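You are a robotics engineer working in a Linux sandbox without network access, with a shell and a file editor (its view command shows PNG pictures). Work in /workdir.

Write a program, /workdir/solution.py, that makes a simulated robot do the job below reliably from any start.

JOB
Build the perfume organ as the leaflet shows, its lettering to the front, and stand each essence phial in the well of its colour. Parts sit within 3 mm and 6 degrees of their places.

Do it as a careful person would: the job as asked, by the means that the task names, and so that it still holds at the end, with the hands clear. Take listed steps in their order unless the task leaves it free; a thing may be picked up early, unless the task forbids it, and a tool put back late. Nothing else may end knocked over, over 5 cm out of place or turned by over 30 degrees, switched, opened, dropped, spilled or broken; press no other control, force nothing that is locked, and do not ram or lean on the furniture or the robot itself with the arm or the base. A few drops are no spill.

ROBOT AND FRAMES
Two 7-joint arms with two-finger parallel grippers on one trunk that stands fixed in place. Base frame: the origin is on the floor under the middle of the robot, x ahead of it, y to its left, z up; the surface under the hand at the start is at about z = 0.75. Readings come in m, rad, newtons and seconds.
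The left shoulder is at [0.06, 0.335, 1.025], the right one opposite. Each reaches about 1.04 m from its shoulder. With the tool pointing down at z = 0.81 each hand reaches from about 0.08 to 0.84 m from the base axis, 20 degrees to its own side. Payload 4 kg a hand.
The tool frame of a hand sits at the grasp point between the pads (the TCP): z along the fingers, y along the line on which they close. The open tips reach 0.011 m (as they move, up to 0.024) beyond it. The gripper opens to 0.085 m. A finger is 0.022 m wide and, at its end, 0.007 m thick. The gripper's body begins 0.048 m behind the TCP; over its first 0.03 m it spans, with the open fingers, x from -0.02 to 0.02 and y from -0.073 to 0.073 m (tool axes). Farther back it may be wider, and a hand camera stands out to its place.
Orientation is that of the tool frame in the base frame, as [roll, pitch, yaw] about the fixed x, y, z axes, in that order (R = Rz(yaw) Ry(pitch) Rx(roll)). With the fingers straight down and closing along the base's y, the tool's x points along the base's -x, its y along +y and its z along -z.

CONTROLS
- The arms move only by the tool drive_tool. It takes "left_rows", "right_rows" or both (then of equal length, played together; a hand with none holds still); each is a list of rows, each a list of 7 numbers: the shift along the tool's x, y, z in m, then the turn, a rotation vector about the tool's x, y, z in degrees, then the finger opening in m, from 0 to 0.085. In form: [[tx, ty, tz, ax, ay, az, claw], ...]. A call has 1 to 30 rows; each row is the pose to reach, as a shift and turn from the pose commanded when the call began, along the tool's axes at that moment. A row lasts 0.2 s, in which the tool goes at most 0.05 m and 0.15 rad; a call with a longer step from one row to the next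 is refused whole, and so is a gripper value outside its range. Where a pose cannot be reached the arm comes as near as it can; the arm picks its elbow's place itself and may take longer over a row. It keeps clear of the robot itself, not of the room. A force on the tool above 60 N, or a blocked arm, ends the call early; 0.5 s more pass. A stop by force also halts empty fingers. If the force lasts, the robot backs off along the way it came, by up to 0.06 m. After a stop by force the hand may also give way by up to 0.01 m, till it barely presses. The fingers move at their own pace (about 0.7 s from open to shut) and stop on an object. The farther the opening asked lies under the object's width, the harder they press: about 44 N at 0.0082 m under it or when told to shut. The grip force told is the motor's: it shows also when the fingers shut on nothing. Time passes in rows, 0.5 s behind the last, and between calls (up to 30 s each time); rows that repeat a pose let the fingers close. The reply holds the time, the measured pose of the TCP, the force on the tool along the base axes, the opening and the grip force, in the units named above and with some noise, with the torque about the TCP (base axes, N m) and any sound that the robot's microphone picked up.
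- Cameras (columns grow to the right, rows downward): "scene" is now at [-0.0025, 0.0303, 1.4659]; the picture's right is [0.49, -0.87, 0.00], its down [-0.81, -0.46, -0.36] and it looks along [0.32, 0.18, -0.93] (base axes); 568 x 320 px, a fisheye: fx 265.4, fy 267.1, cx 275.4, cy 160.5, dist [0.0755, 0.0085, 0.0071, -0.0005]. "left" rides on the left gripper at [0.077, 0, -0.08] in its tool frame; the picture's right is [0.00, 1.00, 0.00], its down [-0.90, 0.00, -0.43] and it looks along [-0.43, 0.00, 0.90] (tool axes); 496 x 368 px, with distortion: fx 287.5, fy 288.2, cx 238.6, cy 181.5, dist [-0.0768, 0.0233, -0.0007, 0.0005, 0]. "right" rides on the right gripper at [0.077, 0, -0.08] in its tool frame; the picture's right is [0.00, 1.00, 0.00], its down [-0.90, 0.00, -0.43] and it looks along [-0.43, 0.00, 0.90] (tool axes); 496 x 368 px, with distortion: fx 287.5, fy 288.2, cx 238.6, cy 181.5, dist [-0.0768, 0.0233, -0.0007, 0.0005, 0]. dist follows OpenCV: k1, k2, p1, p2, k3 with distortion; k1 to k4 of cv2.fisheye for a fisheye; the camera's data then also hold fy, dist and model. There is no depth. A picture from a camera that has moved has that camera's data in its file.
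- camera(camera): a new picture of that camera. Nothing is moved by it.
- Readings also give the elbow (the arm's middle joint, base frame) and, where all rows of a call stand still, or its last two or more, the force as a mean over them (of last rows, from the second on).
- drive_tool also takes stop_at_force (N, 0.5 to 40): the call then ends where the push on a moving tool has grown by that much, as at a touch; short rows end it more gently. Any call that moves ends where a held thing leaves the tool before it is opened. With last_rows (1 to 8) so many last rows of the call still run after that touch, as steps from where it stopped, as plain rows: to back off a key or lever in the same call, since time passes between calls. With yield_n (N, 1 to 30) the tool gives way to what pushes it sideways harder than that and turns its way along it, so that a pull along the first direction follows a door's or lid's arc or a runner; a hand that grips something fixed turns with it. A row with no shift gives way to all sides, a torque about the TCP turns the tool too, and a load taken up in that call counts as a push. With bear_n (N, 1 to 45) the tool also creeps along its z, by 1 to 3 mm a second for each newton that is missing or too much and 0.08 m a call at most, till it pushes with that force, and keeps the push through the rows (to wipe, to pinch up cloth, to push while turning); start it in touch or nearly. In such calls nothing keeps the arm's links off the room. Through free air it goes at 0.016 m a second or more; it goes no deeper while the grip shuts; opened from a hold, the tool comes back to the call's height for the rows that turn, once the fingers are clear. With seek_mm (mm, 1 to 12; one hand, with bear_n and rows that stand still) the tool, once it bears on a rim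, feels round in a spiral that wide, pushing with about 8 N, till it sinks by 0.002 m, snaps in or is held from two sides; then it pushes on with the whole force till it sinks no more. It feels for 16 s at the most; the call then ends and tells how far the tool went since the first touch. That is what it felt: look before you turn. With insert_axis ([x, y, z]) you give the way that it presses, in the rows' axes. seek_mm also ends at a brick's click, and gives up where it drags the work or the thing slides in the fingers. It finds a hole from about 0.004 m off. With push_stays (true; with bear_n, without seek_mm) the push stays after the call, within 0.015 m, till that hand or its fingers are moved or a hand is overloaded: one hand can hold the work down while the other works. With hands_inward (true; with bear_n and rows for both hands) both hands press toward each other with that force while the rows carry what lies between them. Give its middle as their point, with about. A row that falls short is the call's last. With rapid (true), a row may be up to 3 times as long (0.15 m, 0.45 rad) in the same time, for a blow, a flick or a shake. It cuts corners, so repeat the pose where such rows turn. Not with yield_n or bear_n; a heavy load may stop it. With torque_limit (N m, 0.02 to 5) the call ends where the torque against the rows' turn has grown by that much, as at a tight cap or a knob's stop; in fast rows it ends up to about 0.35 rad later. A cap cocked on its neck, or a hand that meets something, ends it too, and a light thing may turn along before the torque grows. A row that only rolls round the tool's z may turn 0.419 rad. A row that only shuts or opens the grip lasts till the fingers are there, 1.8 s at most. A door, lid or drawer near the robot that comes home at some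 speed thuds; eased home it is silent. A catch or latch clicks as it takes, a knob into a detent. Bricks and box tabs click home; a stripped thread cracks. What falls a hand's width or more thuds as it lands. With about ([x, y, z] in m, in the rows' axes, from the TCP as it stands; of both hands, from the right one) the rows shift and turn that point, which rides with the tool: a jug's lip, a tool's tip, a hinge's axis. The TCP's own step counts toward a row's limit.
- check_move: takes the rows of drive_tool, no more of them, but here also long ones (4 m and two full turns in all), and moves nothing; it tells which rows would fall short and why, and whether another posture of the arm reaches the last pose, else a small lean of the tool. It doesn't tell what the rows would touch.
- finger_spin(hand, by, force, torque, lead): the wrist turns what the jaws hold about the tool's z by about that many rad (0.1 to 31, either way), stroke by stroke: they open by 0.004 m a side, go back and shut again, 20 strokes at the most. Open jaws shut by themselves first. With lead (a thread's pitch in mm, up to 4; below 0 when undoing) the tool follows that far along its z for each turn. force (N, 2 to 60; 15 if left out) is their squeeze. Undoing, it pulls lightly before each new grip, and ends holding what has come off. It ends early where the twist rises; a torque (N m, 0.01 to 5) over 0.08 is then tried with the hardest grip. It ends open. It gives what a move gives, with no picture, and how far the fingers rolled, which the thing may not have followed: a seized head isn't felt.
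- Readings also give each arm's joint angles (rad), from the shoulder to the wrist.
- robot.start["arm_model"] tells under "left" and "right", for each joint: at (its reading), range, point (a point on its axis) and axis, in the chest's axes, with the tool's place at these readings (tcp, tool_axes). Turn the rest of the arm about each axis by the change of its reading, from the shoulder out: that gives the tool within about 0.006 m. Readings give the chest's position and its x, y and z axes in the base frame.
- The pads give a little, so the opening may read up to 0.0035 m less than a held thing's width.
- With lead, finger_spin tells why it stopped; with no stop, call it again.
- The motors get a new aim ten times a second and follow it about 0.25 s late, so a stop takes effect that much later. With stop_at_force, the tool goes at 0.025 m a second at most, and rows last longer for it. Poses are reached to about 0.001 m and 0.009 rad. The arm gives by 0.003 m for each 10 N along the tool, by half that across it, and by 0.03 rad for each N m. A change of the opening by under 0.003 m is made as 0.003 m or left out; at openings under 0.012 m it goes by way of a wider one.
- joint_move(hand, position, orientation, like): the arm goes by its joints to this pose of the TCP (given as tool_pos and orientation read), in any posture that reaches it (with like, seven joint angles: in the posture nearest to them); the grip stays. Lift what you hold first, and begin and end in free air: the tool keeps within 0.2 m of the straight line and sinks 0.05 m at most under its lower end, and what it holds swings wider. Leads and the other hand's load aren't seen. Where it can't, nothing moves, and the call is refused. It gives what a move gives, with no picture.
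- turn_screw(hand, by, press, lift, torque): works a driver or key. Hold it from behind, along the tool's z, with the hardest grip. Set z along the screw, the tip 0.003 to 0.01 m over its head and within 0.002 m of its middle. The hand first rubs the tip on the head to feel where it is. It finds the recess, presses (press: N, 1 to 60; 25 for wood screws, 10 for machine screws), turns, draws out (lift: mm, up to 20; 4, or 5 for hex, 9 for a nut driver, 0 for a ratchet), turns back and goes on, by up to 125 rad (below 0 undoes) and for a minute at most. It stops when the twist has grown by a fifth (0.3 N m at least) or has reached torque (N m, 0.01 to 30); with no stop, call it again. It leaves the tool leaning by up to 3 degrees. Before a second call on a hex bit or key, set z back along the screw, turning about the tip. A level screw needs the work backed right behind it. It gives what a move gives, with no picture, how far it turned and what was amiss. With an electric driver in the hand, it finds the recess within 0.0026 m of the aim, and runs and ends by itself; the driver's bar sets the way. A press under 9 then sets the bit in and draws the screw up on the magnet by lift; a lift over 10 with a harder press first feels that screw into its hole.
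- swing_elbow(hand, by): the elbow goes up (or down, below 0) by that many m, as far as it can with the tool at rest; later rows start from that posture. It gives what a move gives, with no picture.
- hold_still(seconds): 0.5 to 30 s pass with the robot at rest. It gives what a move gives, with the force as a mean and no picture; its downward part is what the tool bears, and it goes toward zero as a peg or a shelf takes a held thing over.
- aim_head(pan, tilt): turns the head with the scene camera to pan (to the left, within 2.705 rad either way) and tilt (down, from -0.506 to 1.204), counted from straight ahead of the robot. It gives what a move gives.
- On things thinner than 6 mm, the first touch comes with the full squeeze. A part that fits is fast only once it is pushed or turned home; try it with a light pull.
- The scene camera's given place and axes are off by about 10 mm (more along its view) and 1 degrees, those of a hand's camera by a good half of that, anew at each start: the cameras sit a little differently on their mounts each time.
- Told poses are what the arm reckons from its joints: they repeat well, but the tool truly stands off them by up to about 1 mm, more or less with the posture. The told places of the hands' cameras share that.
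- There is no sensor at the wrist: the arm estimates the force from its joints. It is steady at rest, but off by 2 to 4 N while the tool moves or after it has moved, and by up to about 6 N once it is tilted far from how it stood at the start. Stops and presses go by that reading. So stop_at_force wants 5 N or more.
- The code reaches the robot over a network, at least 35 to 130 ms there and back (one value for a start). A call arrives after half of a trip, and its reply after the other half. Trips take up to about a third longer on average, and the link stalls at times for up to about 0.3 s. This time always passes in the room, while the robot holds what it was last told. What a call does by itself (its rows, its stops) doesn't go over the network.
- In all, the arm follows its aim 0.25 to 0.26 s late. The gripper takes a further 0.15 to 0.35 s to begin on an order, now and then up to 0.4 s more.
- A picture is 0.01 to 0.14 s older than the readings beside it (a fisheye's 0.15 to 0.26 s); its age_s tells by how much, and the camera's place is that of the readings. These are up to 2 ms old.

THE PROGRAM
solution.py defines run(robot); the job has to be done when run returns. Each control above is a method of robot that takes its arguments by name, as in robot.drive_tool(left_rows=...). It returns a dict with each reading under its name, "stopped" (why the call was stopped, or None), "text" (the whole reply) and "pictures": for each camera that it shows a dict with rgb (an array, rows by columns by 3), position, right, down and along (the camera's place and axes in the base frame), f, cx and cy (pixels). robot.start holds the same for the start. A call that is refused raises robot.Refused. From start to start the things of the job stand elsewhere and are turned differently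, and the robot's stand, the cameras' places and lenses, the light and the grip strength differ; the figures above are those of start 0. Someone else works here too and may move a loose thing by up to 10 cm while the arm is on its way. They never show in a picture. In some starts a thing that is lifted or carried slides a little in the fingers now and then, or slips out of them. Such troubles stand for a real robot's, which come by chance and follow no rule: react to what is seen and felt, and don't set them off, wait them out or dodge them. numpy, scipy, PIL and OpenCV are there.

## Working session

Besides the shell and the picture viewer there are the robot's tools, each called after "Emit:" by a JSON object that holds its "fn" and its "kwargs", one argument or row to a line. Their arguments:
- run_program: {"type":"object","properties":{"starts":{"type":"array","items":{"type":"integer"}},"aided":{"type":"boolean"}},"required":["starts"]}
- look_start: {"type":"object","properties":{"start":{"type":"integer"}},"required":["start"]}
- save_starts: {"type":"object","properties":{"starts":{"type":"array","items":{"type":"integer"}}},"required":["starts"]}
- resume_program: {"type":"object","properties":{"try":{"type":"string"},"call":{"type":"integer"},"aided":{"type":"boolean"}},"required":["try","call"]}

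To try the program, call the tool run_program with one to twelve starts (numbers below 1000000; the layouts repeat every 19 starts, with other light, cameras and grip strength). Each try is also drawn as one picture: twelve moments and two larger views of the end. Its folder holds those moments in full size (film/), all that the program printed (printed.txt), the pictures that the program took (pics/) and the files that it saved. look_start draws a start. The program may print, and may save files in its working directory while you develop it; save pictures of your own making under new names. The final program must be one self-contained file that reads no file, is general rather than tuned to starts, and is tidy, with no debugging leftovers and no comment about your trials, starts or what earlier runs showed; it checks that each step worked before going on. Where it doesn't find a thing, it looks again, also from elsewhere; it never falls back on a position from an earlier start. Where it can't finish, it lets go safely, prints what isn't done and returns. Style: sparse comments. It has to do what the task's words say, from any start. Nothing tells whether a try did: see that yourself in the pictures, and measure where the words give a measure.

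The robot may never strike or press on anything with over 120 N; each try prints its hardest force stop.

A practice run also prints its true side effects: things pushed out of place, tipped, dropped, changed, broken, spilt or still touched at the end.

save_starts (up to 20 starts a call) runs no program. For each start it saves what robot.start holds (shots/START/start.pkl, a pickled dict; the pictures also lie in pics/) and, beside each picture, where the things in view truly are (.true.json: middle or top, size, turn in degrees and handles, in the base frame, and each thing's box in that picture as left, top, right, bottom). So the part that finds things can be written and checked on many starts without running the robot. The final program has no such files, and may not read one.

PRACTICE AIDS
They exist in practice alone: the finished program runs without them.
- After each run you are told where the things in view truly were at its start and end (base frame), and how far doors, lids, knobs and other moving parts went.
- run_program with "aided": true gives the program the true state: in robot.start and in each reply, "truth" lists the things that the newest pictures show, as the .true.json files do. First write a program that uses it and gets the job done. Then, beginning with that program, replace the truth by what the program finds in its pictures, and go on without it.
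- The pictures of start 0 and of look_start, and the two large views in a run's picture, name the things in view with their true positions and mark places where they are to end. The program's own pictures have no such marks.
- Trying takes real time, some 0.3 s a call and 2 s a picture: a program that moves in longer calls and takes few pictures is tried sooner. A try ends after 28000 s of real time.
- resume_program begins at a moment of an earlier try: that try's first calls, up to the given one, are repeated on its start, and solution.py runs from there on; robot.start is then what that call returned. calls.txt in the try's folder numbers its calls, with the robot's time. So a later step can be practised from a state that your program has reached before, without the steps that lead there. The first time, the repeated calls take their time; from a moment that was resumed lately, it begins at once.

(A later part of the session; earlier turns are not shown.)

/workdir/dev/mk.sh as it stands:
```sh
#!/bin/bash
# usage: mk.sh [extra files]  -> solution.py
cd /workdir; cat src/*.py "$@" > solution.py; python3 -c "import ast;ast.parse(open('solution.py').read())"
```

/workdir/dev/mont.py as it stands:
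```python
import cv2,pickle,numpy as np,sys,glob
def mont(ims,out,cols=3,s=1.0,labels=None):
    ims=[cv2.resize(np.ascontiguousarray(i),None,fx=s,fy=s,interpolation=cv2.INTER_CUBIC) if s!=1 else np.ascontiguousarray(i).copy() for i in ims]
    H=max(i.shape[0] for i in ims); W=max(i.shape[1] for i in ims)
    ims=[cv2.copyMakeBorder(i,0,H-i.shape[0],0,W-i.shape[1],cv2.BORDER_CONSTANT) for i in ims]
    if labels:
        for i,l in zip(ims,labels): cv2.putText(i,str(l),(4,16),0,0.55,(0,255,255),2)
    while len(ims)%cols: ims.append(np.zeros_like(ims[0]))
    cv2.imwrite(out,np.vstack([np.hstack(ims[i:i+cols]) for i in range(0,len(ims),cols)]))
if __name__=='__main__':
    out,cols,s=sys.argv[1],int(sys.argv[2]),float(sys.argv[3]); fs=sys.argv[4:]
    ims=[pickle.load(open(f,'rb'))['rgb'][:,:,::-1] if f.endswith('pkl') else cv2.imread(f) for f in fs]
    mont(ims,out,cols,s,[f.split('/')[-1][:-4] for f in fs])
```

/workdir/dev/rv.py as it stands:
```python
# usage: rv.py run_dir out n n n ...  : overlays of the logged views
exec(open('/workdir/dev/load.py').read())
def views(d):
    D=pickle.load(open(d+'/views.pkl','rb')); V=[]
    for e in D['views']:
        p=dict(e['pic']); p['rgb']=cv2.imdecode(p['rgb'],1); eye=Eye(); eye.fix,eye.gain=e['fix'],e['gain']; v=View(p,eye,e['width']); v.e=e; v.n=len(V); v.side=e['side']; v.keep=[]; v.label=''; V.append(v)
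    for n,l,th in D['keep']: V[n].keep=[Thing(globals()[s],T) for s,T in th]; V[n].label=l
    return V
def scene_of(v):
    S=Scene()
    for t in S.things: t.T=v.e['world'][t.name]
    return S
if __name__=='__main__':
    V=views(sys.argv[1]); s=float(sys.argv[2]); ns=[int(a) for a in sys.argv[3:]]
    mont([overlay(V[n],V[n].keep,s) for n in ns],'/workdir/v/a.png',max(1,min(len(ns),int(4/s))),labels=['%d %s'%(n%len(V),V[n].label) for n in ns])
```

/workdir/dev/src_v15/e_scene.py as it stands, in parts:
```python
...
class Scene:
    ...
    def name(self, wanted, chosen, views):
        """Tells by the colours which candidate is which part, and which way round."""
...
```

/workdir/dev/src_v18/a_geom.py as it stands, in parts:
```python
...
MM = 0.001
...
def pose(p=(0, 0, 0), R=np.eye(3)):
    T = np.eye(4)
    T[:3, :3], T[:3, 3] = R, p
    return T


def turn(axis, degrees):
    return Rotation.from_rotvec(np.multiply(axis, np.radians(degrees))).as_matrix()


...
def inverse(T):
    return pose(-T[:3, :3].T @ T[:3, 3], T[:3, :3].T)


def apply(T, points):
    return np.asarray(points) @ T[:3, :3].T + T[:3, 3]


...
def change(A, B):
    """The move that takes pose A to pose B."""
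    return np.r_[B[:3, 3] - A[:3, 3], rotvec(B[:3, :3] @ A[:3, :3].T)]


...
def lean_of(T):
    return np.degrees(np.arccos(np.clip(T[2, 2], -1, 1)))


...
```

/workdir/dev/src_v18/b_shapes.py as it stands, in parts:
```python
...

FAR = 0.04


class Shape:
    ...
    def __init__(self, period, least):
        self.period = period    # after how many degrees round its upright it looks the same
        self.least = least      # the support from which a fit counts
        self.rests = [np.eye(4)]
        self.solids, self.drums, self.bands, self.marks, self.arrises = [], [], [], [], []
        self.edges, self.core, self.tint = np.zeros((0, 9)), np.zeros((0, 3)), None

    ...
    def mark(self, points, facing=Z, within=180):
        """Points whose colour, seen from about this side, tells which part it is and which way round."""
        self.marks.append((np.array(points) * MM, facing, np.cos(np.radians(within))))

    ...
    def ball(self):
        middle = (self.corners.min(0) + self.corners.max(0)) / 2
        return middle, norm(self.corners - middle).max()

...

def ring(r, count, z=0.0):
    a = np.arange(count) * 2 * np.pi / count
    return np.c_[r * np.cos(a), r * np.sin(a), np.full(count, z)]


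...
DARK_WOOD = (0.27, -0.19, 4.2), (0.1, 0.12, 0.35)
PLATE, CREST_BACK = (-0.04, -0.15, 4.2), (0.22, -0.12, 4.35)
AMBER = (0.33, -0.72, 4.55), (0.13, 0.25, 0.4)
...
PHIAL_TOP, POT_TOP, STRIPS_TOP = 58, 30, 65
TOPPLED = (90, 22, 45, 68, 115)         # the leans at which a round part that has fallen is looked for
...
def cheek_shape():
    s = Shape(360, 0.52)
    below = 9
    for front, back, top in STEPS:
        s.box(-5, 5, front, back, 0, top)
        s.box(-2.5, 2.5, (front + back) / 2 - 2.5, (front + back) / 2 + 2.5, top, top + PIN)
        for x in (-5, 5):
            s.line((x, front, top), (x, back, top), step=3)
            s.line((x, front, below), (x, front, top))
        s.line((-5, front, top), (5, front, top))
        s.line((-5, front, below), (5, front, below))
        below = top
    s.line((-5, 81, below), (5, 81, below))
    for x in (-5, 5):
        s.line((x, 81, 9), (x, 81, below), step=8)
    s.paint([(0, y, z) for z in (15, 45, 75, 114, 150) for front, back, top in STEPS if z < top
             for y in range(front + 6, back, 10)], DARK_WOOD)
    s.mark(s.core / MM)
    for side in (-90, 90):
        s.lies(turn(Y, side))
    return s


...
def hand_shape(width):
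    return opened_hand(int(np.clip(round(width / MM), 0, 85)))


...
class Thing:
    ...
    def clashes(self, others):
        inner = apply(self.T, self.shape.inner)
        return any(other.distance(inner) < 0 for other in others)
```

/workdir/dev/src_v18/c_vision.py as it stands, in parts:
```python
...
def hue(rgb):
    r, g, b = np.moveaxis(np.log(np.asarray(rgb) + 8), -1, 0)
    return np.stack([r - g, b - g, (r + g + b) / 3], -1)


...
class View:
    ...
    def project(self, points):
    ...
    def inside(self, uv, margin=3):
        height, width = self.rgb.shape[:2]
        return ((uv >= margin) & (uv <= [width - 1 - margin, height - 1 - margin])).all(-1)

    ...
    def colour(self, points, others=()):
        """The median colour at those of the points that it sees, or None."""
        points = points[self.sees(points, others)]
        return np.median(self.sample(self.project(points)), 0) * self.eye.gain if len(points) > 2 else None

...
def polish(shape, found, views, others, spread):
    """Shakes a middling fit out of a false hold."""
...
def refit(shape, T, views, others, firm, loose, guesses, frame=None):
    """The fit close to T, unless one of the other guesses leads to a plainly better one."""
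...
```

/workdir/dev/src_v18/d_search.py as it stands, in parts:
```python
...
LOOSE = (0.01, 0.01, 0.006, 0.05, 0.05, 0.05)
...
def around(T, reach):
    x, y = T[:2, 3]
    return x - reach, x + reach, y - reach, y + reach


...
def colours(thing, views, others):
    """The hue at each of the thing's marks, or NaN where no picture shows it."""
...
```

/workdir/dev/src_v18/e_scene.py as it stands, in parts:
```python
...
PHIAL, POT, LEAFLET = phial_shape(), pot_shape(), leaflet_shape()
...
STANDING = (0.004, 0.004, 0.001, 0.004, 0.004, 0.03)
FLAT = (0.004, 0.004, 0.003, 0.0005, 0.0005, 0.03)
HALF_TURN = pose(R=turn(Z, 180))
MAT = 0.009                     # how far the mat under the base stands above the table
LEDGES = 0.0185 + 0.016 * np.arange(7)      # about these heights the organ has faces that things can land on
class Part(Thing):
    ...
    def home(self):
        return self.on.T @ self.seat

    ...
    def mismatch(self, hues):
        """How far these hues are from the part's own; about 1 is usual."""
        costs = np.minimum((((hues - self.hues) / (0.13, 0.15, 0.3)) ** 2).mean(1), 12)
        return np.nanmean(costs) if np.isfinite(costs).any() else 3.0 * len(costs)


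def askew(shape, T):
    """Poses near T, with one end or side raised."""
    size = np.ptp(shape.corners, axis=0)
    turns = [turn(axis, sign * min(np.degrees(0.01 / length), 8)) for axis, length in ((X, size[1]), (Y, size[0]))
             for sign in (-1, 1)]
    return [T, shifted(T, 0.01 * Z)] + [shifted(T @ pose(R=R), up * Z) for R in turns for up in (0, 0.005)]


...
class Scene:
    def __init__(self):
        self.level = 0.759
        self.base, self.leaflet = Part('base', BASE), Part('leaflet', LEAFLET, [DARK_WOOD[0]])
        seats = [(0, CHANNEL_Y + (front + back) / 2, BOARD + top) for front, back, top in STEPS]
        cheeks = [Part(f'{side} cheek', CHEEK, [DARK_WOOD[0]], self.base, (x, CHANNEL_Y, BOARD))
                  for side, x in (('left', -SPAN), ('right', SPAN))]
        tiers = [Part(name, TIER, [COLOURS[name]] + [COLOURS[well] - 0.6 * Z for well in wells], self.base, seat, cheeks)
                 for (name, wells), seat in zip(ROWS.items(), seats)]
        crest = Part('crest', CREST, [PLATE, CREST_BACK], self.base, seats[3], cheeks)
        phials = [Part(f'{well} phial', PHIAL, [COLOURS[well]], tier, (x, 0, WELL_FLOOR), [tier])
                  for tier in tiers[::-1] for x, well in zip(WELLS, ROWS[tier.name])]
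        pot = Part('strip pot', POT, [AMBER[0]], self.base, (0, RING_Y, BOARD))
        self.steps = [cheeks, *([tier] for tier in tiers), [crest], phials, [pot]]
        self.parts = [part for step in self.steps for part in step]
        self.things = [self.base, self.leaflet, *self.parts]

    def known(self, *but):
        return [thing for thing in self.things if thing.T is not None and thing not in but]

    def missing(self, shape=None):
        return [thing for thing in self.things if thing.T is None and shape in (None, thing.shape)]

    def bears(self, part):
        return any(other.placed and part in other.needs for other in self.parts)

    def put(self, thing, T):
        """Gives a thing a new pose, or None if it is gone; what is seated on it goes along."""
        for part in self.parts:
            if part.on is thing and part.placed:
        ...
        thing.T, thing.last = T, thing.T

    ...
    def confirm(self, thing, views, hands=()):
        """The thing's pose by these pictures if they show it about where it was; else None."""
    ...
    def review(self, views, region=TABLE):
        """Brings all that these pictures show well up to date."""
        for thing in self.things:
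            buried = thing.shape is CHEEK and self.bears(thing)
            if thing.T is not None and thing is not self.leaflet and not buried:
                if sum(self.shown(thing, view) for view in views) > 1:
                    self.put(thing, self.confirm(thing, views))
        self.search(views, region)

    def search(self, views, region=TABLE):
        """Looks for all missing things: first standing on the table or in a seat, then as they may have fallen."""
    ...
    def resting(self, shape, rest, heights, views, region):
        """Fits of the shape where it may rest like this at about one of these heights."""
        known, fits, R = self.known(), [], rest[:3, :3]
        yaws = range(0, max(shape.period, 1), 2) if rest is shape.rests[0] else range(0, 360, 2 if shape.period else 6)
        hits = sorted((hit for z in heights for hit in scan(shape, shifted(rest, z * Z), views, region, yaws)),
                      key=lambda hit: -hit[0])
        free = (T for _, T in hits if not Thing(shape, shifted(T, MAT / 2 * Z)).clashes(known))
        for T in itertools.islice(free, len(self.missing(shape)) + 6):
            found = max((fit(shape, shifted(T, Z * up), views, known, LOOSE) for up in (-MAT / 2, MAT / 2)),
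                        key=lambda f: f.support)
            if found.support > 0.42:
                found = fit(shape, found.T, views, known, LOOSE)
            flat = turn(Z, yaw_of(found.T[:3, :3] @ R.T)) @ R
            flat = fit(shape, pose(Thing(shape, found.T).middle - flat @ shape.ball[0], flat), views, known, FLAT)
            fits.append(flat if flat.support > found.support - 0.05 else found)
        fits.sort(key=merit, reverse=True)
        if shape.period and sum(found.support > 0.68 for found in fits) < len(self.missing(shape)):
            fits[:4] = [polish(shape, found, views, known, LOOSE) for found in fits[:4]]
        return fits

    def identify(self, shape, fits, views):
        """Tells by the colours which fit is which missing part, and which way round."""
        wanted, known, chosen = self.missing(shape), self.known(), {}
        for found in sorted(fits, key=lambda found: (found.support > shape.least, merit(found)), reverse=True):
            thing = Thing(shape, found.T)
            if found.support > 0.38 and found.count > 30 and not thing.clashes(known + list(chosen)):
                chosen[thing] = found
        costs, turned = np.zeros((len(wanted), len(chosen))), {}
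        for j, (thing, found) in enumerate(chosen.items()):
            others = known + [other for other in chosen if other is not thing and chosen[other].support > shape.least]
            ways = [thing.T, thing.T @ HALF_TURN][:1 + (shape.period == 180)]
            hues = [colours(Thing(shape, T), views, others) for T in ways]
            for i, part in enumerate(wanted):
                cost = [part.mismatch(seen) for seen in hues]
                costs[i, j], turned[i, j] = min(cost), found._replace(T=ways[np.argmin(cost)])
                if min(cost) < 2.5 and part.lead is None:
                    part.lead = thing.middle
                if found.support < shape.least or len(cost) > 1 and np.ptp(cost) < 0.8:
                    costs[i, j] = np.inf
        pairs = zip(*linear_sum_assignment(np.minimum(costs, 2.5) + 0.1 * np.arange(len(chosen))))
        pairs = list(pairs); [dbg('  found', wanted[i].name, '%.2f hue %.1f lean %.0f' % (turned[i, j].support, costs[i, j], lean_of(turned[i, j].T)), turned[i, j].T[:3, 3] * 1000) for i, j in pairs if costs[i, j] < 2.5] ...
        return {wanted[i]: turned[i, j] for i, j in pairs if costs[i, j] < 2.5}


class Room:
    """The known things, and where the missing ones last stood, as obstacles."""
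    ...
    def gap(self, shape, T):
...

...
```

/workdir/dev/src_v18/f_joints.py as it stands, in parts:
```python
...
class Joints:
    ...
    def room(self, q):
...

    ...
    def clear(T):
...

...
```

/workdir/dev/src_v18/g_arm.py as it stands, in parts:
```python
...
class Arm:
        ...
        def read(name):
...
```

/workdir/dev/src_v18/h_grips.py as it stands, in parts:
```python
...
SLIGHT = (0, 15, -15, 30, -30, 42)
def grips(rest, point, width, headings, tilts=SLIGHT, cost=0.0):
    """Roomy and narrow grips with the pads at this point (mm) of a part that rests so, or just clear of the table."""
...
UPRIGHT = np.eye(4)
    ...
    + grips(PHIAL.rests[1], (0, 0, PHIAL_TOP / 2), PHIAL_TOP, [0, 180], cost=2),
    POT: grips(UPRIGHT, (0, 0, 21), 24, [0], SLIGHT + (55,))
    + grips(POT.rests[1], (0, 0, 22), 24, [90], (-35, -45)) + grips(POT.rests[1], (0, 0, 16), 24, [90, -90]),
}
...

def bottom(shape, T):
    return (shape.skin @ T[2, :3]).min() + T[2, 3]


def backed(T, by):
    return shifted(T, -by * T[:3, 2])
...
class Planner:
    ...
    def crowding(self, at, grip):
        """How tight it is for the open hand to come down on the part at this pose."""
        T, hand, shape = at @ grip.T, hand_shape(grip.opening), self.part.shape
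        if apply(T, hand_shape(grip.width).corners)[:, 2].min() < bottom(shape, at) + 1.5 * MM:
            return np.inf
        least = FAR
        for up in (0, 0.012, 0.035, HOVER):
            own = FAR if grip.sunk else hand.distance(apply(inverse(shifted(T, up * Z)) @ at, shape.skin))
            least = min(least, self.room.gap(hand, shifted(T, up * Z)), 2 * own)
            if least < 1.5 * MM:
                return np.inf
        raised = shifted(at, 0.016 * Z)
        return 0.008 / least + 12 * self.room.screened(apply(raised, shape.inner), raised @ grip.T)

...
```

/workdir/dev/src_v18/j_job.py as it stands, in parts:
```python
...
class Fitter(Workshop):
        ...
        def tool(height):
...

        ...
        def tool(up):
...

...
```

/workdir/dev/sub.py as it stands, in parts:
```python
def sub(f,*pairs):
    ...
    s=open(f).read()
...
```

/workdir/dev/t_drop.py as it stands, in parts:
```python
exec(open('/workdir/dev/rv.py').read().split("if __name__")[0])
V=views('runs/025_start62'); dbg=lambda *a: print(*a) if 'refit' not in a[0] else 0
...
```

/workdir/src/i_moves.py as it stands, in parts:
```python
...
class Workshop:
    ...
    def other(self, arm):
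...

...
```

View /workdir/v/a.png

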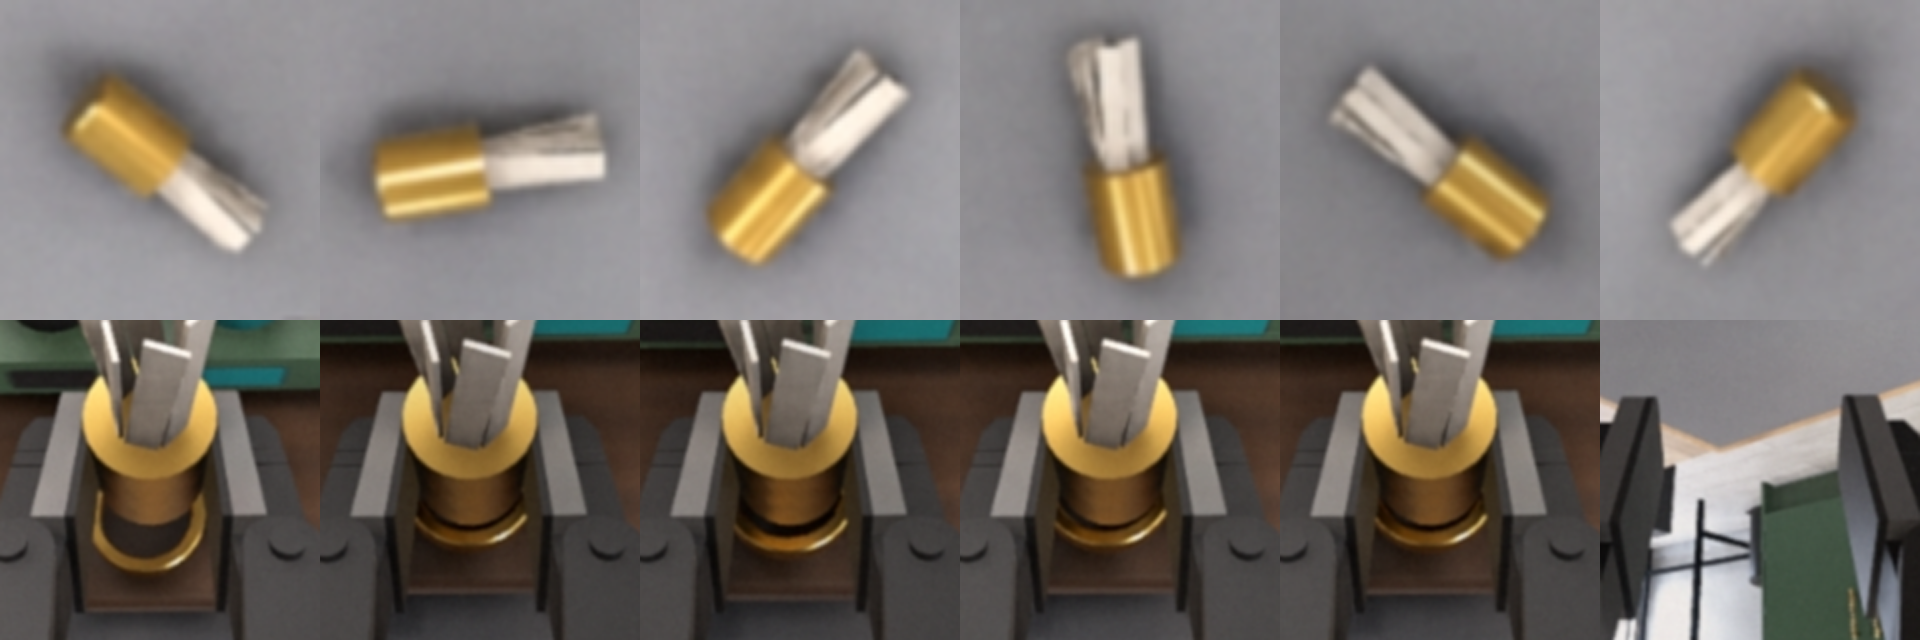

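```bash
cd /workdir && python3 - <<'E'
exec(open('/workdir/dev/rv.py').read().split("if __name__")[0])
V=views('runs/034_start62')
v=V[300]; S=scene_of(v); pot=S.parts[-1]; hold=v.e['grip']
T=pot.home@pose(R=(inverse(pot.home)@v.tool@hold)[:3,:3])@inverse(hold)
print('tool z',T[:3,2],'closed gap',Room(S,pot).gap(hand_shape(0.024),T)*1000,'open',Room(S,pot).gap(hand_shape(0.038),T)*1000, (bottom(hand_shape(0.024),T)-pot.home[2,3])*1000)
vs=V[268:274]; S=scene_of(V[274])
for p in S.parts:
    if p.name in('yellow phial','white phial'):
        print(p.name,p.T if p.T is None else p.T[:3,3]); p.T=None
for p in S.parts:
    if p.name in('yellow phial','white phial'):
        f=refit(PHIAL,p.home,vs,S.known(),STANDING,LOOSE,askew(PHIAL,p.home)); print(p.name,p.ready,f.support,f.count,change(p.home,f.T)*1000,p.mismatch(colours(Thing(PHIAL,f.T),vs,S.known())), Thing(PHIAL,f.T).clashes(S.known()))
# strips hue
for n in range(244,250):
    pass
S=scene_of(V[250]); T=S.parts[-1].T; print(T[:3,2],T[:3,1])
flip=pose([0,0,0.03],turn(Y,180))
for W in (T,T@flip):
    pts=apply(W,np.array([(x,0,z) for x in(-3,0,3) for z in (42,48,54,60)])*MM)
    print([hue(V[n].colour(pts)).round(2).tolist() for n in range(244,250)])
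E
```

```text
tool z [ 0.86 -0.   -0.5 ] closed gap -2.837808183197052 open 2.18130799220672 1.473964523413751
yellow phial None
white phial [0.81 0.23 0.76]
yellow phial True 0.83144844 349 [-0.09 -0.82 -0.85  1.32 -1.12  1.27] 0.22115134703187886 True
white phial True 0.8496516 201 [ 1.2   0.   -1.34 -1.01 -0.79 -0.28] 0.7500515618109128 True
[-0.87 -0.5  -0.  ] [-0. -0.  1.]
[[-0.01, 0.03, 5.07], [-0.01, 0.03, 5.07], [0.0, 0.04, 5.12], [0.0, 0.04, 5.03], [-0.0, 0.03, 4.95], [-0.0, 0.03, 5.02]]
[[0.04, -0.06, 5.37], [0.06, -0.07, 5.2], [0.04, -0.06, 5.34], [0.04, -0.05, 5.45], [0.04, -0.05, 5.35], [0.04, -0.06, 5.43]]
```

```bash
cd /workdir && cat > dev/t_seat.py <<'E'
exec(open('/workdir/dev/rv.py').read().split("if __name__")[0])
import re,glob
from multiprocessing import Pool
def job(d):
    V=views(d); out=[]
    sets=sorted({tuple(map(int,m.split(','))) for m in re.findall(r'confirm [a-z ]+ \[([0-9, ]+)\]',open(d+'/log.txt').read()) if m.count(',')>2})
    for ns in sets:
        vs=[V[n] for n in ns]; S=scene_of(V[min(ns[-1]+1,len(V)-1)])
        for p in S.parts:
            if p.ready and sum(v.inside(v.project(apply(p.home,p.shape.ball[0])[None])).any() for v in vs)>0:
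                was=p.placed
                if '034' in d and p.name in('yellow phial','white phial'): was=True
                known=[t for t in S.known(p) if not (p in t.needs or t.on is p)] if p.shape is not PHIAL else S.known(p)
                if S.bears(p): continue
                f=refit(p.shape,p.home,vs,known,STANDING,LOOSE,askew(p.shape,p.home))
                h=min(q.mismatch(colours(Thing(p.shape,f.T),vs,known)) for q in S.parts if q.shape is p.shape and (q is p or not q.placed))
                out.append((p.name.split()[-1],was,round(float(f.support),2),round(float(f.weakest),2),f.count,round(float(h),1),d[-11:],ns[0],p.name))
    return out
if __name__=='__main__':
    R=sum(Pool(6).map(job,glob.glob('runs/02[23]_start*')+['runs/034_start62']),[])
    for k in ('cheek','tier','crest','phial','pot'):
        full=sorted((r for r in R if r[0]==k and r[1] and r[4]>30),key=lambda r:r[2]); empty=sorted((r for r in R if r[0]==k and not r[1] and r[4]>30),key=lambda r:-r[2])
        print(k,'full',len(full),[r[2:6] for r in full[:6]]); print('   empty',len(empty),[r[2:6] for r in empty[:8]]); print('   ',[r[2:] for r in empty if r[5]<2.5][:3])
E
nproc; time python3 dev/t_seat.py
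```

```text
2
cheek full 1 [(0.76, 0.74, 313, 0.2)]
   empty 1 [(0.16, 0.11, 340, 0.5)]
    [(0.16, 0.11, 340, 0.5, '023_start59', 37, 'right cheek')]
tier full 55 [(0.74, 0.69, 881, 2.1), (0.75, 0.71, 785, 1.8), (0.79, 0.77, 801, 2.0), (0.79, 0.77, 927, 1.8), (0.8, 0.8, 800, 2.2), (0.81, 0.79, 923, 2.0)]
   empty 1 [(0.21, 0.12, 95, 3.0)]
    []
crest full 24 [(0.84, 0.59, 627, 0.3), (0.84, 0.74, 684, 0.4), (0.84, 0.77, 655, 0.1), (0.85, 0.84, 628, 0.3), (0.85, 0.83, 502, 0.2), (0.86, 0.73, 518, 0.3)]
   empty 1 [(0.3, 0.21, 148, 6.0)]
    []
phial full 224 [(0.53, 0.44, 319, 0.1), (0.54, 0.45, 243, 0.0), (0.59, 0.5, 320, 0.0), (0.63, 0.58, 296, 0.0), (0.64, 0.6, 211, 0.1), (0.65, 0.54, 309, 0.3)]
   empty 175 [(0.89, 0.84, 163, 0.1), (0.35, 0.23, 50, 0.6), (0.32, 0.25, 82, 0.5), (0.3, 0.23, 310, 1.0), (0.3, 0.3, 334, 0.8), (0.3, 0.21, 303, 1.8), (0.3, 0.2, 300, 1.9), (0.28, 0.27, 278, 0.6)]
    [(0.89, 0.84, 163, 0.1, '034_start62', 284, 'grey phial'), (0.35, 0.23, 50, 0.6, '022_start28', 67, 'purple phial'), (0.32, 0.25, 82, 0.5, '022_start28', 67, 'black phial')]
pot full 10 [(0.65, 0.51, 92, 1.1), (0.69, 0.58, 83, 0.7), (0.71, 0.59, 91, 0.5), (0.75, 0.67, 86, 1.4), (0.77, 0.69, 83, 0.5), (0.8, 0.68, 84, 1.7)]
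   empty 26 [(1.0, 1.0, 63, 3.0), (0.92, 0.92, 59, 3.0), (0.9, 0.91, 67, 3.0), (0.9, 0.9, 68, 3.0), (0.89, 0.87, 53, 3.0), (0.87, 0.85, 53, 3.0), (0.83, 0.78, 48, 3.0), (0.82, 0.67, 45, 3.0)]
    []
real	3m19.606s
user	4m11.834s
sys	0m3.233s
```

```bash
cd /workdir && python3 - <<'E'
exec(open('/workdir/dev/sub.py').read())
sub('h_grips.py','''        if apply(T, hand_shape(grip.width).corners)[:, 2].min() < bottom(shape, at) + 1.5 * MM:
            return np.inf
''','''        shut = hand_shape(grip.width)
        if min(apply(T, shut.corners)[:, 2].min() - bottom(shape, at), self.room.gap(shut, T)) < 1.5 * MM:
            return np.inf
''',
'''POT: grips(UPRIGHT, (0, 0, 21), 24, [0], SLIGHT + (55,))
    + grips(POT.rests[1], (0, 0, 22), 24, [90], (-35, -45))''','''POT: grips(UPRIGHT, (0, 0, 21), 24, [0], (0, 15, -15)) + grips(UPRIGHT, (0, 0, 23.5), 24, [0], (30, -30, 42, 55))
    + grips(POT.rests[1], (0, 0, 23.5), 24, [90], (-35, -45))''')
sub('b_shapes.py','''        self.rests = [np.eye(4)]
''','''        self.rests = [np.eye(4)]                        # the ways it can lie on a level face
        self.twins = [np.eye(4)] + [HALF_TURN] * (period == 180)    # the poses that only its colours tell apart
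''',
'''FAR = 0.04
''','''FAR = 0.04
HALF_TURN = pose(R=turn(Z, 180))
''',
'''    s.mark(s.core / MM)
    for lean in TOPPLED:
''','''    s.mark(s.core / MM)
    s.mark([(x, 0, z) for x in (-3, 0, 3) for z in (42, 48, 54, 60)], Y, 50)
    s.twins.append(pose(POT_TOP * MM * Z, turn(Y, 180)))
    for lean in TOPPLED:
''',
'''PLATE, CREST_BACK = (-0.04, -0.15, 4.2), (0.22, -0.12, 4.35)''','''PLATE, CREST_BACK, PAPER = (-0.04, -0.15, 4.2), (0.22, -0.12, 4.35), (0.04, -0.06, 5.37)''')
sub('e_scene.py','''HALF_TURN = pose(R=turn(Z, 180))
''','',
'''[AMBER[0]], self.base''','''[AMBER[0], PAPER], self.base''')
E
sed -n 1,40p dev/sub.py
```

```text
def sub(f,*pairs):
    f='/workdir/src/'+f if not f.startswith(('/','dev/')) else f
    s=open(f).read()
    for a,b in zip(pairs[::2],pairs[1::2]):
        assert s.count(a)==1,(f,a,s.count(a)); s=s.replace(a,b)
    open(f,'w').write(s)
```

```bash
cd /workdir && python3 - <<'E'
exec(open('/workdir/dev/sub.py').read())
sub('e_scene.py','''            ways = [thing.T, thing.T @ HALF_TURN][:1 + (shape.period == 180)]
''','''            ways = [T for twin in shape.twins for T in [thing.T @ twin] if abs(lean_of(T) - lean_of(thing.T)) < 60]
''',
'''len(cost) > 1 and np.ptp(cost) < 0.8''','''shape.period == 180 and np.ptp(cost) < 0.8''',
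'''        wanted, known, chosen = self.missing(shape), self.known(), {}
''','''        wanted, known, chosen = self.missing(shape), self.known(), {}
        alike = [other for other in known if other.shape is shape]
''',
'''not thing.clashes(known + list(chosen))''','''not thing.clashes(alike + list(chosen))''',
'''            fits[:4] = [polish(shape, found, views, known, LOOSE) for found in fits[:4]]
        return fits
''','''            fits[:4] = [polish(shape, found, views, known, LOOSE) for found in fits[:4]]
        return [found for found in fits
                if not Thing(shape, found.T).clashes(known) and bottom(shape, found.T) > self.level - 2.5 * MAT]
''',
'''                    self.put(thing, self.confirm(thing, views))
''','''                    self.put(thing, self.confirm(thing, views))
                    if thing.placed and not thing.shape.period:
                        thing.T = thing.home
''')
s=open('src/h_grips.py').read()
a='''def bottom(shape, T):
    return (shape.skin @ T[2, :3]).min() + T[2, 3]


'''
assert a in s; open('src/h_grips.py','w').write(s.replace(a,''))
sub('b_shapes.py','''def ring(r, count, z=0.0):''',a+'''def ring(r, count, z=0.0):''')
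E
dev/mk.sh dev/dbg.py; python3 - <<'E'
exec(open('/workdir/dev/rv.py').read().split("if __name__")[0])
V=views('runs/034_start62')
for ns,nx in ((range(244,250),250),(range(284,290),290),(range(268,274),274)):
    vs=[V[n] for n in ns]; S=scene_of(V[nx])
    for p in S.parts:
        if p.name in('yellow phial','white phial','strip pot'): print(p.name, None if p.T is None else (p.T[:3,3]*1000,p.T[:3,2])); p.T=None
    _L.clear(); S.search(vs,around(pose([0.45,-0.2 if nx!=274 else 0.1,0]),0.22)); print([l for l in _L if 'found' in l]); p=S.parts[-1]; print(None if p.T is None else p.T[:3,2])
E
cat dev/t_search.py | head -30
```

```text
yellow phial None
white phial (array([814.64, 229.86, 759.83]), array([-0.67, -0.22,  0.71]))
strip pot (array([ 443.4 , -195.55,  769.63]), array([-0.87, -0.5 , -0.  ]))
exec(open('dev/load.py').read())
for k in [int(a) for a in sys.argv[1:]] or STARTS:
    V,eyes,tr,c=loadn(k); views=[v for v in V if v.tag!='close']
    S=Scene(); S.base.T=c['base']['right']; t0=time.time(); S.search(views)
    o=[]
    for p in S.known():
        m=[t for t in tr.values() if t['name'].split()[0]==p.name.split()[0] and t['name'].split()[-1]==p.name.split()[-1] or 'cheek' in t['name'] and 'cheek' in p.name]
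        if m:
            e=min(norm(np.array(t['centre'][:2])-p.middle[:2]) for t in m); dy=wrap(yaw_of(p.T)-m[0]['yaw']) if p.shape.period else 0
            if e>.003 or abs(dy)>2: o.append('%s e%.0f dy%.0f'%(p.name,e*1000,dy))
    print(k,'%.0fs'%(time.time()-t0),'missing',[p.name for p in S.missing()],'bad',o,flush=True)
    pickle.dump({p.name:p.T for p in S.things},open(f'data/w{k}.pkl','wb'))Traceback (most recent call last):
  File "<stdin>", line 7, in <module>
NameError: name '_L' is not defined
```

```bash
cd /workdir && cat dev/load.py | head -12; python3 - <<'E'
exec(open('/workdir/dev/rv.py').read().split("if __name__")[0])
V=views('runs/034_start62')
def dbg(*a):
    if 'found' in a[0]: print(*a)
for ns,nx in ((range(244,250),250),(range(284,290),290),(range(268,274),274)):
    vs=[V[n] for n in ns]; S=scene_of(V[nx])
    for p in S.parts:
        if p.name in('yellow phial','white phial','strip pot'): p.T=None
    S.search(vs,around(pose([0.45,-0.2 if nx!=274 else 0.0,0]),0.22)); p=S.parts[-1]; print(None if p.T is None else p.T[:3,2])
E
python3 dev/t_search.py 2>&1 | tail -20
```

```text
import sys,glob,pickle,time,os; sys.path.insert(0,'/workdir/dev')
exec("".join(open(f).read() for f in sorted(glob.glob("/workdir/src/*.py"))))
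dbg=lambda *a:None; seen=keep=lambda *a:None
from mont import mont
np.set_printoptions(precision=2,suppress=True,linewidth=170)
STARTS=sorted(int(f.split('/s')[-1][:-4]) for f in glob.glob('/workdir/data/s*.pkl'))
def load(k,cal=False):
    d=pickle.load(open(f'/workdir/data/s{k}.pkl','rb')); eyes={'left':Eye(),'right':Eye()}; V=[]
    if cal:
        for s,f in pickle.load(open(f'/workdir/data/c{k}.pkl','rb'))['fix'].items(): eyes[s].fix=f
    for e in d['log']:
        p=dict(e['pic']); p['rgb']=cv2.imdecode(p['rgb'],1); v=View(p,eyes[e['side']],e['width']); v.tag,v.side,v.e,v.n=e["tag"],e["side"],e,len(V); V.append(v)
  found strip pot 0.78 hue 0.4 lean 90 [ 417.15 -210.17  770.04]
  found strip pot 0.78 hue 0.4 lean 90 [ 417.15 -210.17  770.04]
[0.87 0.5  0.  ]
  found strip pot 0.82 hue 0.6 lean 90 [ 480.02 -204.22  769.39]
  found strip pot 0.82 hue 0.6 lean 90 [ 480.02 -204.22  769.39]
[0.64 0.77 0.  ]
  found yellow phial 0.83 hue 0.2 lean 1 [548.5  174.24 860.98]
  found white phial 0.85 hue 0.8 lean 1 [549.82  75.07 860.93]
  found strip pot 0.75 hue 0.8 lean 45 [ 519.28 -176.56  778.33]
  found strip pot 0.75 hue 0.8 lean 45 [ 519.28 -176.56  778.33]
[-0.05  0.71  0.71]
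Still running in the background as job /tmp/bash_jobs.1000/6169973b877e (pid 8437).
```

```bash
tail -20 /tmp/bash_jobs.1000/6169973b877e/stdout | cut -c1-150; cd /workdir; dev/mk.sh dev/dbg.py
```

```text
  found yellow phial 0.83 hue 0.2 lean 1 [548.5  174.24 860.98]
  found white phial 0.85 hue 0.8 lean 1 [549.82  75.07 860.93]
  found strip pot 0.75 hue 0.8 lean 45 [ 519.28 -176.56  778.33]
  found strip pot 0.75 hue 0.8 lean 45 [ 519.28 -176.56  778.33]
[-0.05  0.71  0.71]
19 51s missing [] bad []
22 76s missing [] bad []
30 53s missing [] bad []
39 57s missing [] bad []
40 59s missing ['cream tier'] bad []
42 92s missing [] bad []
44 55s missing [] bad []
46 56s missing [] bad []
47 50s missing [] bad []
48 58s missing [] bad []
50 49s missing [] bad []
51 49s missing [] bad []
52 53s missing [] bad []
54 61s missing [] bad []
56 46s missing [] bad []
```

```bash
cd /workdir; sed 's#/workdir/src/#/workdir/dev/src_v17/#' dev/load.py > /tmp/load17.py; sed "s#dev/load.py#/tmp/load17.py#; /pickle.dump/d" dev/t_search.py > /tmp/ts17.py; python3 /tmp/ts17.py 40
```

```text
40 59s missing ['cream tier'] bad []
```

Emit:
{"fn": "run_program", "kwargs": {
  "starts": [70,71,72,73,74,75]
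}}

```text
start 70: the program ran to its end; ended at 870 s after 483 calls; force stops 0; side effects: none; picture: runs/035_start70/film.png
truly, at the start (base frame, m): organ base middle [0.488, 0.0, 0.77], turned -90.0 degrees; stepped cheek middle [0.576, -0.318, 0.845], turned -180.0 degrees; stepped cheek middle [0.628, -0.318, 0.845], turned -180.0 degrees; green tier middle [0.493, 0.349, 0.767], turned -88.0 degrees; brown essence phial middle [0.461, -0.372, 0.788], turned -69.0 degrees; black essence phial middle [0.403, -0.313, 0.788], turned -134.0 degrees; teal essence phial middle [0.519, -0.254, 0.788], turned -43.0 degrees; grey essence phial middle [0.461, -0.195, 0.788], turned -108.0 degrees; pink tier middle [0.555, 0.29, 0.767], turned -90.0 degrees; red essence phial middle [0.403, -0.195, 0.788], turned -160.0 degrees; purple essence phial middle [0.519, -0.372, 0.788], turned -17.0 degrees; pink essence phial middle [0.461, -0.254, 0.788], turned -95.0 degrees; blue essence phial middle [0.384, -0.371, 0.788], turned 77.0 degrees; cream tier middle [0.406, 0.305, 0.767], turned -92.0 degrees; yellow essence phial middle [0.519, -0.313, 0.788], turned -30.0 degrees; green essence phial middle [0.461, -0.313, 0.788], turned -82.0 degrees
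truly, at the end (base frame, m): organ base middle [0.488, 0.0, 0.77], turned -90.0 degrees; stepped cheek middle [0.51, -0.112, 0.859], turned -90.0 degrees; stepped cheek middle [0.51, 0.112, 0.859], turned -90.0 degrees; green tier middle [0.452, -0.001, 0.801], turned -90.0 degrees; brown essence phial middle [0.452, 0.074, 0.826], turned 76.0 degrees; black essence phial middle [0.452, 0.024, 0.826], turned 16.0 degrees; teal essence phial middle [0.452, -0.025, 0.826], turned 85.0 degrees; grey essence phial middle [0.452, -0.076, 0.826], turned 31.0 degrees; pink tier middle [0.5, -0.001, 0.833], turned -90.0 degrees; red essence phial middle [0.5, 0.074, 0.858], turned -10.0 degrees; purple essence phial middle [0.501, 0.024, 0.858], turned 134.0 degrees; pink essence phial middle [0.5, -0.025, 0.858], turned 55.0 degrees; blue essence phial middle [0.499, -0.076, 0.858], turned -132.0 degrees; cream tier middle [0.548, -0.001, 0.865], turned -90.0 degrees; yellow essence phial middle [0.549, 0.075, 0.89], turned 120.0 degrees; green essence phial middle [0.549, 0.025, 0.89], turned 69.0 degrees
The perfume organ is built and filled.
calls 483 sim 869.8 pics 148 real 728

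start 71: the program ran to its end; ended at 825 s after 469 calls; force stops 0; side effects: none; picture: runs/035_start71/film.png
truly, at the start (base frame, m): organ base middle [0.538, 0.15, 0.77], turned -90.0 degrees; stepped cheek middle [0.626, -0.168, 0.845], turned 180.0 degrees; stepped cheek middle [0.678, -0.168, 0.845], turned 180.0 degrees; green tier middle [0.529, 0.44, 0.767], turned -90.0 degrees; brown essence phial middle [0.524, -0.235, 0.788], turned -79.0 degrees; black essence phial middle [0.453, -0.163, 0.788], turned -134.0 degrees; teal essence phial middle [0.56, -0.095, 0.788], turned -38.0 degrees; grey essence phial middle [0.511, -0.045, 0.788], turned -108.0 degrees; pink tier middle [0.607, 0.504, 0.767], turned -88.0 degrees; red essence phial middle [0.453, -0.045, 0.788], turned -160.0 degrees; purple essence phial middle [0.569, -0.222, 0.788], turned -17.0 degrees; pink essence phial middle [0.511, -0.104, 0.788], turned -95.0 degrees; blue essence phial middle [0.441, -0.218, 0.788], turned -64.0 degrees; cream tier middle [0.453, 0.44, 0.767], turned -90.0 degrees; yellow essence phial middle [0.569, -0.163, 0.788], turned -30.0 degrees; green essence phial middle [0.511, -0.163, 0.788], turned -82.0 degrees
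truly, at the end (base frame, m): organ base middle [0.538, 0.15, 0.77], turned -90.0 degrees; stepped cheek middle [0.56, 0.038, 0.859], turned -90.0 degrees; stepped cheek middle [0.559, 0.262, 0.859], turned -90.0 degrees; green tier middle [0.503, 0.15, 0.801], turned -90.0 degrees; brown essence phial middle [0.503, 0.224, 0.826], turned -19.0 degrees; black essence phial middle [0.503, 0.174, 0.826], turned -104.0 degrees; teal essence phial middle [0.503, 0.124, 0.826], turned -7.0 degrees; grey essence phial middle [0.503, 0.074, 0.826], turned 104.0 degrees; pink tier middle [0.55, 0.149, 0.833], turned -90.0 degrees; red essence phial middle [0.55, 0.225, 0.858], turned 52.0 degrees; purple essence phial middle [0.55, 0.175, 0.858], turned -46.0 degrees; pink essence phial middle [0.55, 0.124, 0.858], turned -63.0 degrees; blue essence phial middle [0.551, 0.074, 0.858], turned -33.0 degrees; cream tier middle [0.599, 0.149, 0.865], turned -90.0 degrees; yellow essence phial middle [0.598, 0.225, 0.89], turned 31.0 degrees; green essence phial middle [0.599, 0.175, 0.89], turned 8.0 degrees
The perfume organ is built and filled.
calls 469 sim 824.8 pics 148 real 723

start 72: the program ran to its end; ended at 1927 s after 847 calls; force stops 0; side effects: none; picture: runs/035_start72/film.png
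truly, at the start (base frame, m): organ base middle [0.538, 0.05, 0.77], turned -90.0 degrees; stepped cheek middle [0.626, -0.268, 0.845], turned -180.0 degrees; stepped cheek middle [0.678, -0.268, 0.845], turned -180.0 degrees; green tier middle [0.529, 0.34, 0.767], turned -90.0 degrees; brown essence phial middle [0.511, -0.322, 0.788], turned -69.0 degrees; black essence phial middle [0.453, -0.263, 0.788], turned -134.0 degrees; teal essence phial middle [0.569, -0.204, 0.788], turned -43.0 degrees; grey essence phial middle [0.511, -0.145, 0.788], turned -108.0 degrees; pink tier middle [0.605, 0.34, 0.767], turned -90.0 degrees; red essence phial middle [0.453, -0.145, 0.788], turned -160.0 degrees; purple essence phial middle [0.569, -0.322, 0.788], turned -17.0 degrees; pink essence phial middle [0.511, -0.204, 0.788], turned -95.0 degrees; blue essence phial middle [0.453, -0.322, 0.788], turned -121.0 degrees; cream tier middle [0.453, 0.34, 0.767], turned -90.0 degrees; yellow essence phial middle [0.569, -0.263, 0.788], turned -30.0 degrees; green essence phial middle [0.504, -0.277, 0.788], turned 171.0 degrees
truly, at the end (base frame, m): organ base middle [0.537, 0.05, 0.77], turned -90.0 degrees; stepped cheek middle [0.558, 0.162, 0.859], turned -90.0 degrees; stepped cheek middle [0.559, -0.062, 0.859], turned -90.0 degrees; green tier middle [0.501, 0.05, 0.801], turned -90.0 degrees; brown essence phial middle [0.501, 0.126, 0.826], turned -99.0 degrees; black essence phial middle [0.501, 0.076, 0.826], turned -160.0 degrees; teal essence phial middle [0.502, 0.026, 0.826], turned 111.0 degrees; grey essence phial middle [0.502, -0.024, 0.826], turned 35.0 degrees; pink tier middle [0.55, 0.05, 0.833], turned -90.0 degrees; red essence phial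 middle [0.55, 0.125, 0.858], turned 46.0 degrees; purple essence phial middle [0.55, 0.076, 0.858], turned -47.0 degrees; pink essence phial middle [0.55, 0.025, 0.858], turned -132.0 degrees; blue essence phial middle [0.551, -0.024, 0.858], turned 29.0 degrees; cream tier middle [0.598, 0.051, 0.865], turned -90.0 degrees; yellow essence phial middle [0.599, 0.125, 0.89], turned -89.0 degrees; green essence phial middle [0.598, 0.077, 0.89], turned -129.0 degrees
the strip pot does not go in
the strip pot is not where it was
no grip for the strip pot
Not in place: strip pot
calls 847 sim 1926.5 pics 285 real 1675

start 73: the program ran to its end; ended at 957 s after 378 calls; force stops 0; side effects: none; picture: runs/035_start73/film.png
truly, at the start (base frame, m): organ base middle [0.388, 0.05, 0.77], turned -90.0 degrees; stepped cheek middle [0.476, -0.268, 0.845], turned -180.0 degrees; stepped cheek middle [0.528, -0.268, 0.845], turned -180.0 degrees; green tier middle [0.379, 0.34, 0.767], turned -90.0 degrees; brown essence phial middle [0.361, -0.322, 0.788], turned -69.0 degrees; black essence phial middle [0.303, -0.263, 0.788], turned -134.0 degrees; teal essence phial middle [0.419, -0.204, 0.788], turned -43.0 degrees; grey essence phial middle [0.361, -0.145, 0.788], turned -108.0 degrees; pink tier middle [0.455, 0.34, 0.767], turned -90.0 degrees; red essence phial middle [0.303, -0.145, 0.788], turned -160.0 degrees; purple essence phial middle [0.419, -0.322, 0.788], turned -17.0 degrees; pink essence phial middle [0.361, -0.217, 0.788], turned 102.0 degrees; blue essence phial middle [0.303, -0.322, 0.788], turned -121.0 degrees; cream tier middle [0.303, 0.34, 0.767], turned -90.0 degrees; yellow essence phial middle [0.419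, -0.263, 0.788], turned -30.0 degrees; green essence phial middle [0.361, -0.263, 0.788], turned -82.0 degrees
truly, at the end (base frame, m): organ base middle [0.388, 0.05, 0.77], turned -90.0 degrees; stepped cheek middle [0.476, -0.268, 0.845], turned -180.0 degrees; stepped cheek middle [0.528, -0.268, 0.845], turned -180.0 degrees; green tier middle [0.379, 0.34, 0.767], turned -90.0 degrees; brown essence phial middle [0.361, -0.322, 0.788], turned -69.0 degrees; black essence phial middle [0.303, -0.263, 0.788], turned -134.0 degrees; teal essence phial middle [0.419, -0.204, 0.788], turned -43.0 degrees; grey essence phial middle [0.361, -0.145, 0.788], turned -108.0 degrees; pink tier middle [0.455, 0.34, 0.767], turned -90.0 degrees; red essence phial middle [0.303, -0.145, 0.788], turned -160.0 degrees; purple essence phial middle [0.419, -0.322, 0.788], turned -17.0 degrees; pink essence phial middle [0.361, -0.217, 0.788], turned 102.0 degrees; blue essence phial middle [0.303, -0.322, 0.788], turned -121.0 degrees; cream tier middle [0.303, 0.34, 0.767], turned -90.0 degrees; yellow essence phial middle [0.419, -0.263, 0.788], turned -30.0 degrees; green essence phial middle [0.361, -0.263, 0.788], turned -82.0 degrees
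Not in place: left cheek, right cheek, green tier, pink tier, cream tier, crest, yellow phial, green phial, white phial, orange phial, red phial, purple phial, pink phial, blue phial, brown phial, black phial, teal phial, grey phial, strip pot
calls 378 sim 957.1 pics 150 real 1214

start 74: the program ran to its end; ended at 844 s after 477 calls; force stops 0; side effects: none; picture: runs/035_start74/film.png
truly, at the start (base frame, m): organ base middle [0.387, 0.091, 0.77], turned -89.0 degrees; stepped cheek middle [0.461, -0.227, 0.845], turned -180.0 degrees; stepped cheek middle [0.513, -0.227, 0.845], turned -180.0 degrees; green tier middle [0.364, 0.381, 0.767], turned -90.0 degrees; brown essence phial middle [0.346, -0.281, 0.788], turned -69.0 degrees; black essence phial middle [0.288, -0.222, 0.788], turned -134.0 degrees; teal essence phial middle [0.404, -0.163, 0.788], turned -43.0 degrees; grey essence phial middle [0.346, -0.104, 0.788], turned -108.0 degrees; pink tier middle [0.44, 0.381, 0.767], turned -90.0 degrees; red essence phial middle [0.288, -0.104, 0.788], turned -160.0 degrees; purple essence phial middle [0.416, -0.275, 0.788], turned 137.0 degrees; pink essence phial middle [0.346, -0.163, 0.788], turned -95.0 degrees; blue essence phial middle [0.288, -0.281, 0.788], turned -121.0 degrees; cream tier middle [0.288, 0.381, 0.767], turned -90.0 degrees; yellow essence phial middle [0.404, -0.222, 0.788], turned -30.0 degrees; green essence phial middle [0.352, -0.212, 0.788], turned 34.0 degrees
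truly, at the end (base frame, m): organ base middle [0.387, 0.091, 0.77], turned -89.0 degrees; stepped cheek middle [0.408, -0.021, 0.859], turned -89.0 degrees; stepped cheek middle [0.406, 0.203, 0.859], turned -89.0 degrees; green tier middle [0.35, 0.09, 0.801], turned -90.0 degrees; brown essence phial middle [0.349, 0.166, 0.826], turned 84.0 degrees; black essence phial middle [0.349, 0.115, 0.826], turned 14.0 degrees; teal essence phial middle [0.35, 0.066, 0.826], turned 89.0 degrees; grey essence phial middle [0.35, 0.016, 0.826], turned 122.0 degrees; pink tier middle [0.398, 0.091, 0.833], turned -90.0 degrees; red essence phial middle [0.398, 0.167, 0.858], turned 60.0 degrees; purple essence phial middle [0.398, 0.116, 0.858], turned -81.0 degrees; pink essence phial middle [0.399, 0.066, 0.858], turned 108.0 degrees; blue essence phial middle [0.398, 0.016, 0.858], turned -90.0 degrees; cream tier middle [0.446, 0.092, 0.865], turned -89.0 degrees; yellow essence phial middle [0.446, 0.167, 0.89], turned 62.0 degrees; green essence phial middle [0.445, 0.117, 0.89], turned 135.0 degrees
The perfume organ is built and filled.
calls 477 sim 844.0 pics 148 real 717

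start 75: the program ran to its end; ended at 3612 s after 1220 calls; force stops 0; side effects: none; picture: runs/035_start75/film.png
truly, at the start (base frame, m): organ base middle [0.355, 0.049, 0.77], turned -89.0 degrees; stepped cheek middle [0.447, -0.268, 0.845], turned -179.0 degrees; stepped cheek middle [0.499, -0.267, 0.845], turned -179.0 degrees; green tier middle [0.343, 0.339, 0.767], turned -89.0 degrees; brown essence phial middle [0.333, -0.323, 0.788], turned -68.0 degrees; black essence phial middle [0.274, -0.265, 0.788], turned -133.0 degrees; teal essence phial middle [0.389, -0.204, 0.788], turned -42.0 degrees; grey essence phial middle [0.316, -0.144, 0.788], turned -166.0 degrees; pink tier middle [0.419, 0.34, 0.767], turned -89.0 degrees; red essence phial middle [0.273, -0.147, 0.788], turned -159.0 degrees; purple essence phial middle [0.382, -0.331, 0.788], turned 33.0 degrees; pink essence phial middle [0.331, -0.205, 0.788], turned -94.0 degrees; blue essence phial middle [0.275, -0.324, 0.788], turned -120.0 degrees; cream tier middle [0.267, 0.338, 0.767], turned -89.0 degrees; yellow essence phial middle [0.39, -0.263, 0.788], turned -29.0 degrees; green essence phial middle [0.332, -0.264, 0.788], turned -81.0 degrees
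truly, at the end (base frame, m): organ base middle [0.355, 0.049, 0.77], turned -89.0 degrees; stepped cheek middle [0.435, -0.268, 0.845], turned -179.0 degrees; stepped cheek middle [0.455, -0.265, 0.843], turned -179.0 degrees; green tier middle [0.343, 0.339, 0.767], turned -89.0 degrees; brown essence phial middle [0.333, -0.323, 0.788], turned -68.0 degrees; black essence phial middle [0.274, -0.265, 0.788], turned -133.0 degrees; teal essence phial middle [0.389, -0.204, 0.788], turned -42.0 degrees; grey essence phial middle [0.316, -0.144, 0.788], turned -166.0 degrees; pink tier middle [0.419, 0.34, 0.767], turned -89.0 degrees; red essence phial middle [0.273, -0.147, 0.788], turned -159.0 degrees; purple essence phial middle [0.382, -0.331, 0.788], turned 33.0 degrees; pink essence phial middle [0.331, -0.205, 0.788], turned -94.0 degrees; blue essence phial middle [0.275, -0.324, 0.788], turned -120.0 degrees; cream tier middle [0.267, 0.338, 0.767], turned -89.0 degrees; yellow essence phial middle [0.39, -0.263, 0.788], turned -29.0 degrees; green essence phial middle [0.332, -0.264, 0.788], turned -81.0 degrees
the base is not where it was
the left cheek is not where it was
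the fingers meet something at the left cheek
the right cheek is not where it was
the right cheek is not where it was
the fingers meet something at the left cheek
the left cheek is not where it was
the left cheek is not where it was
the left cheek is not where it was
the base is not where it was
the strip pot is not where it was
the base is not where it was
the strip pot is not where it was
the strip pot is not where it was
the base is not where it was
the base is not where it was
Not in place: left cheek, right cheek, green tier, pink tier, cream tier, crest, yellow phial, green phial, white phial, orange phial, red phial, purple phial, pink phial, blue phial, brown phial, black phial, teal phial, grey phial, strip pot
calls 1220 sim 3612.4 pics 462 real 4608
```

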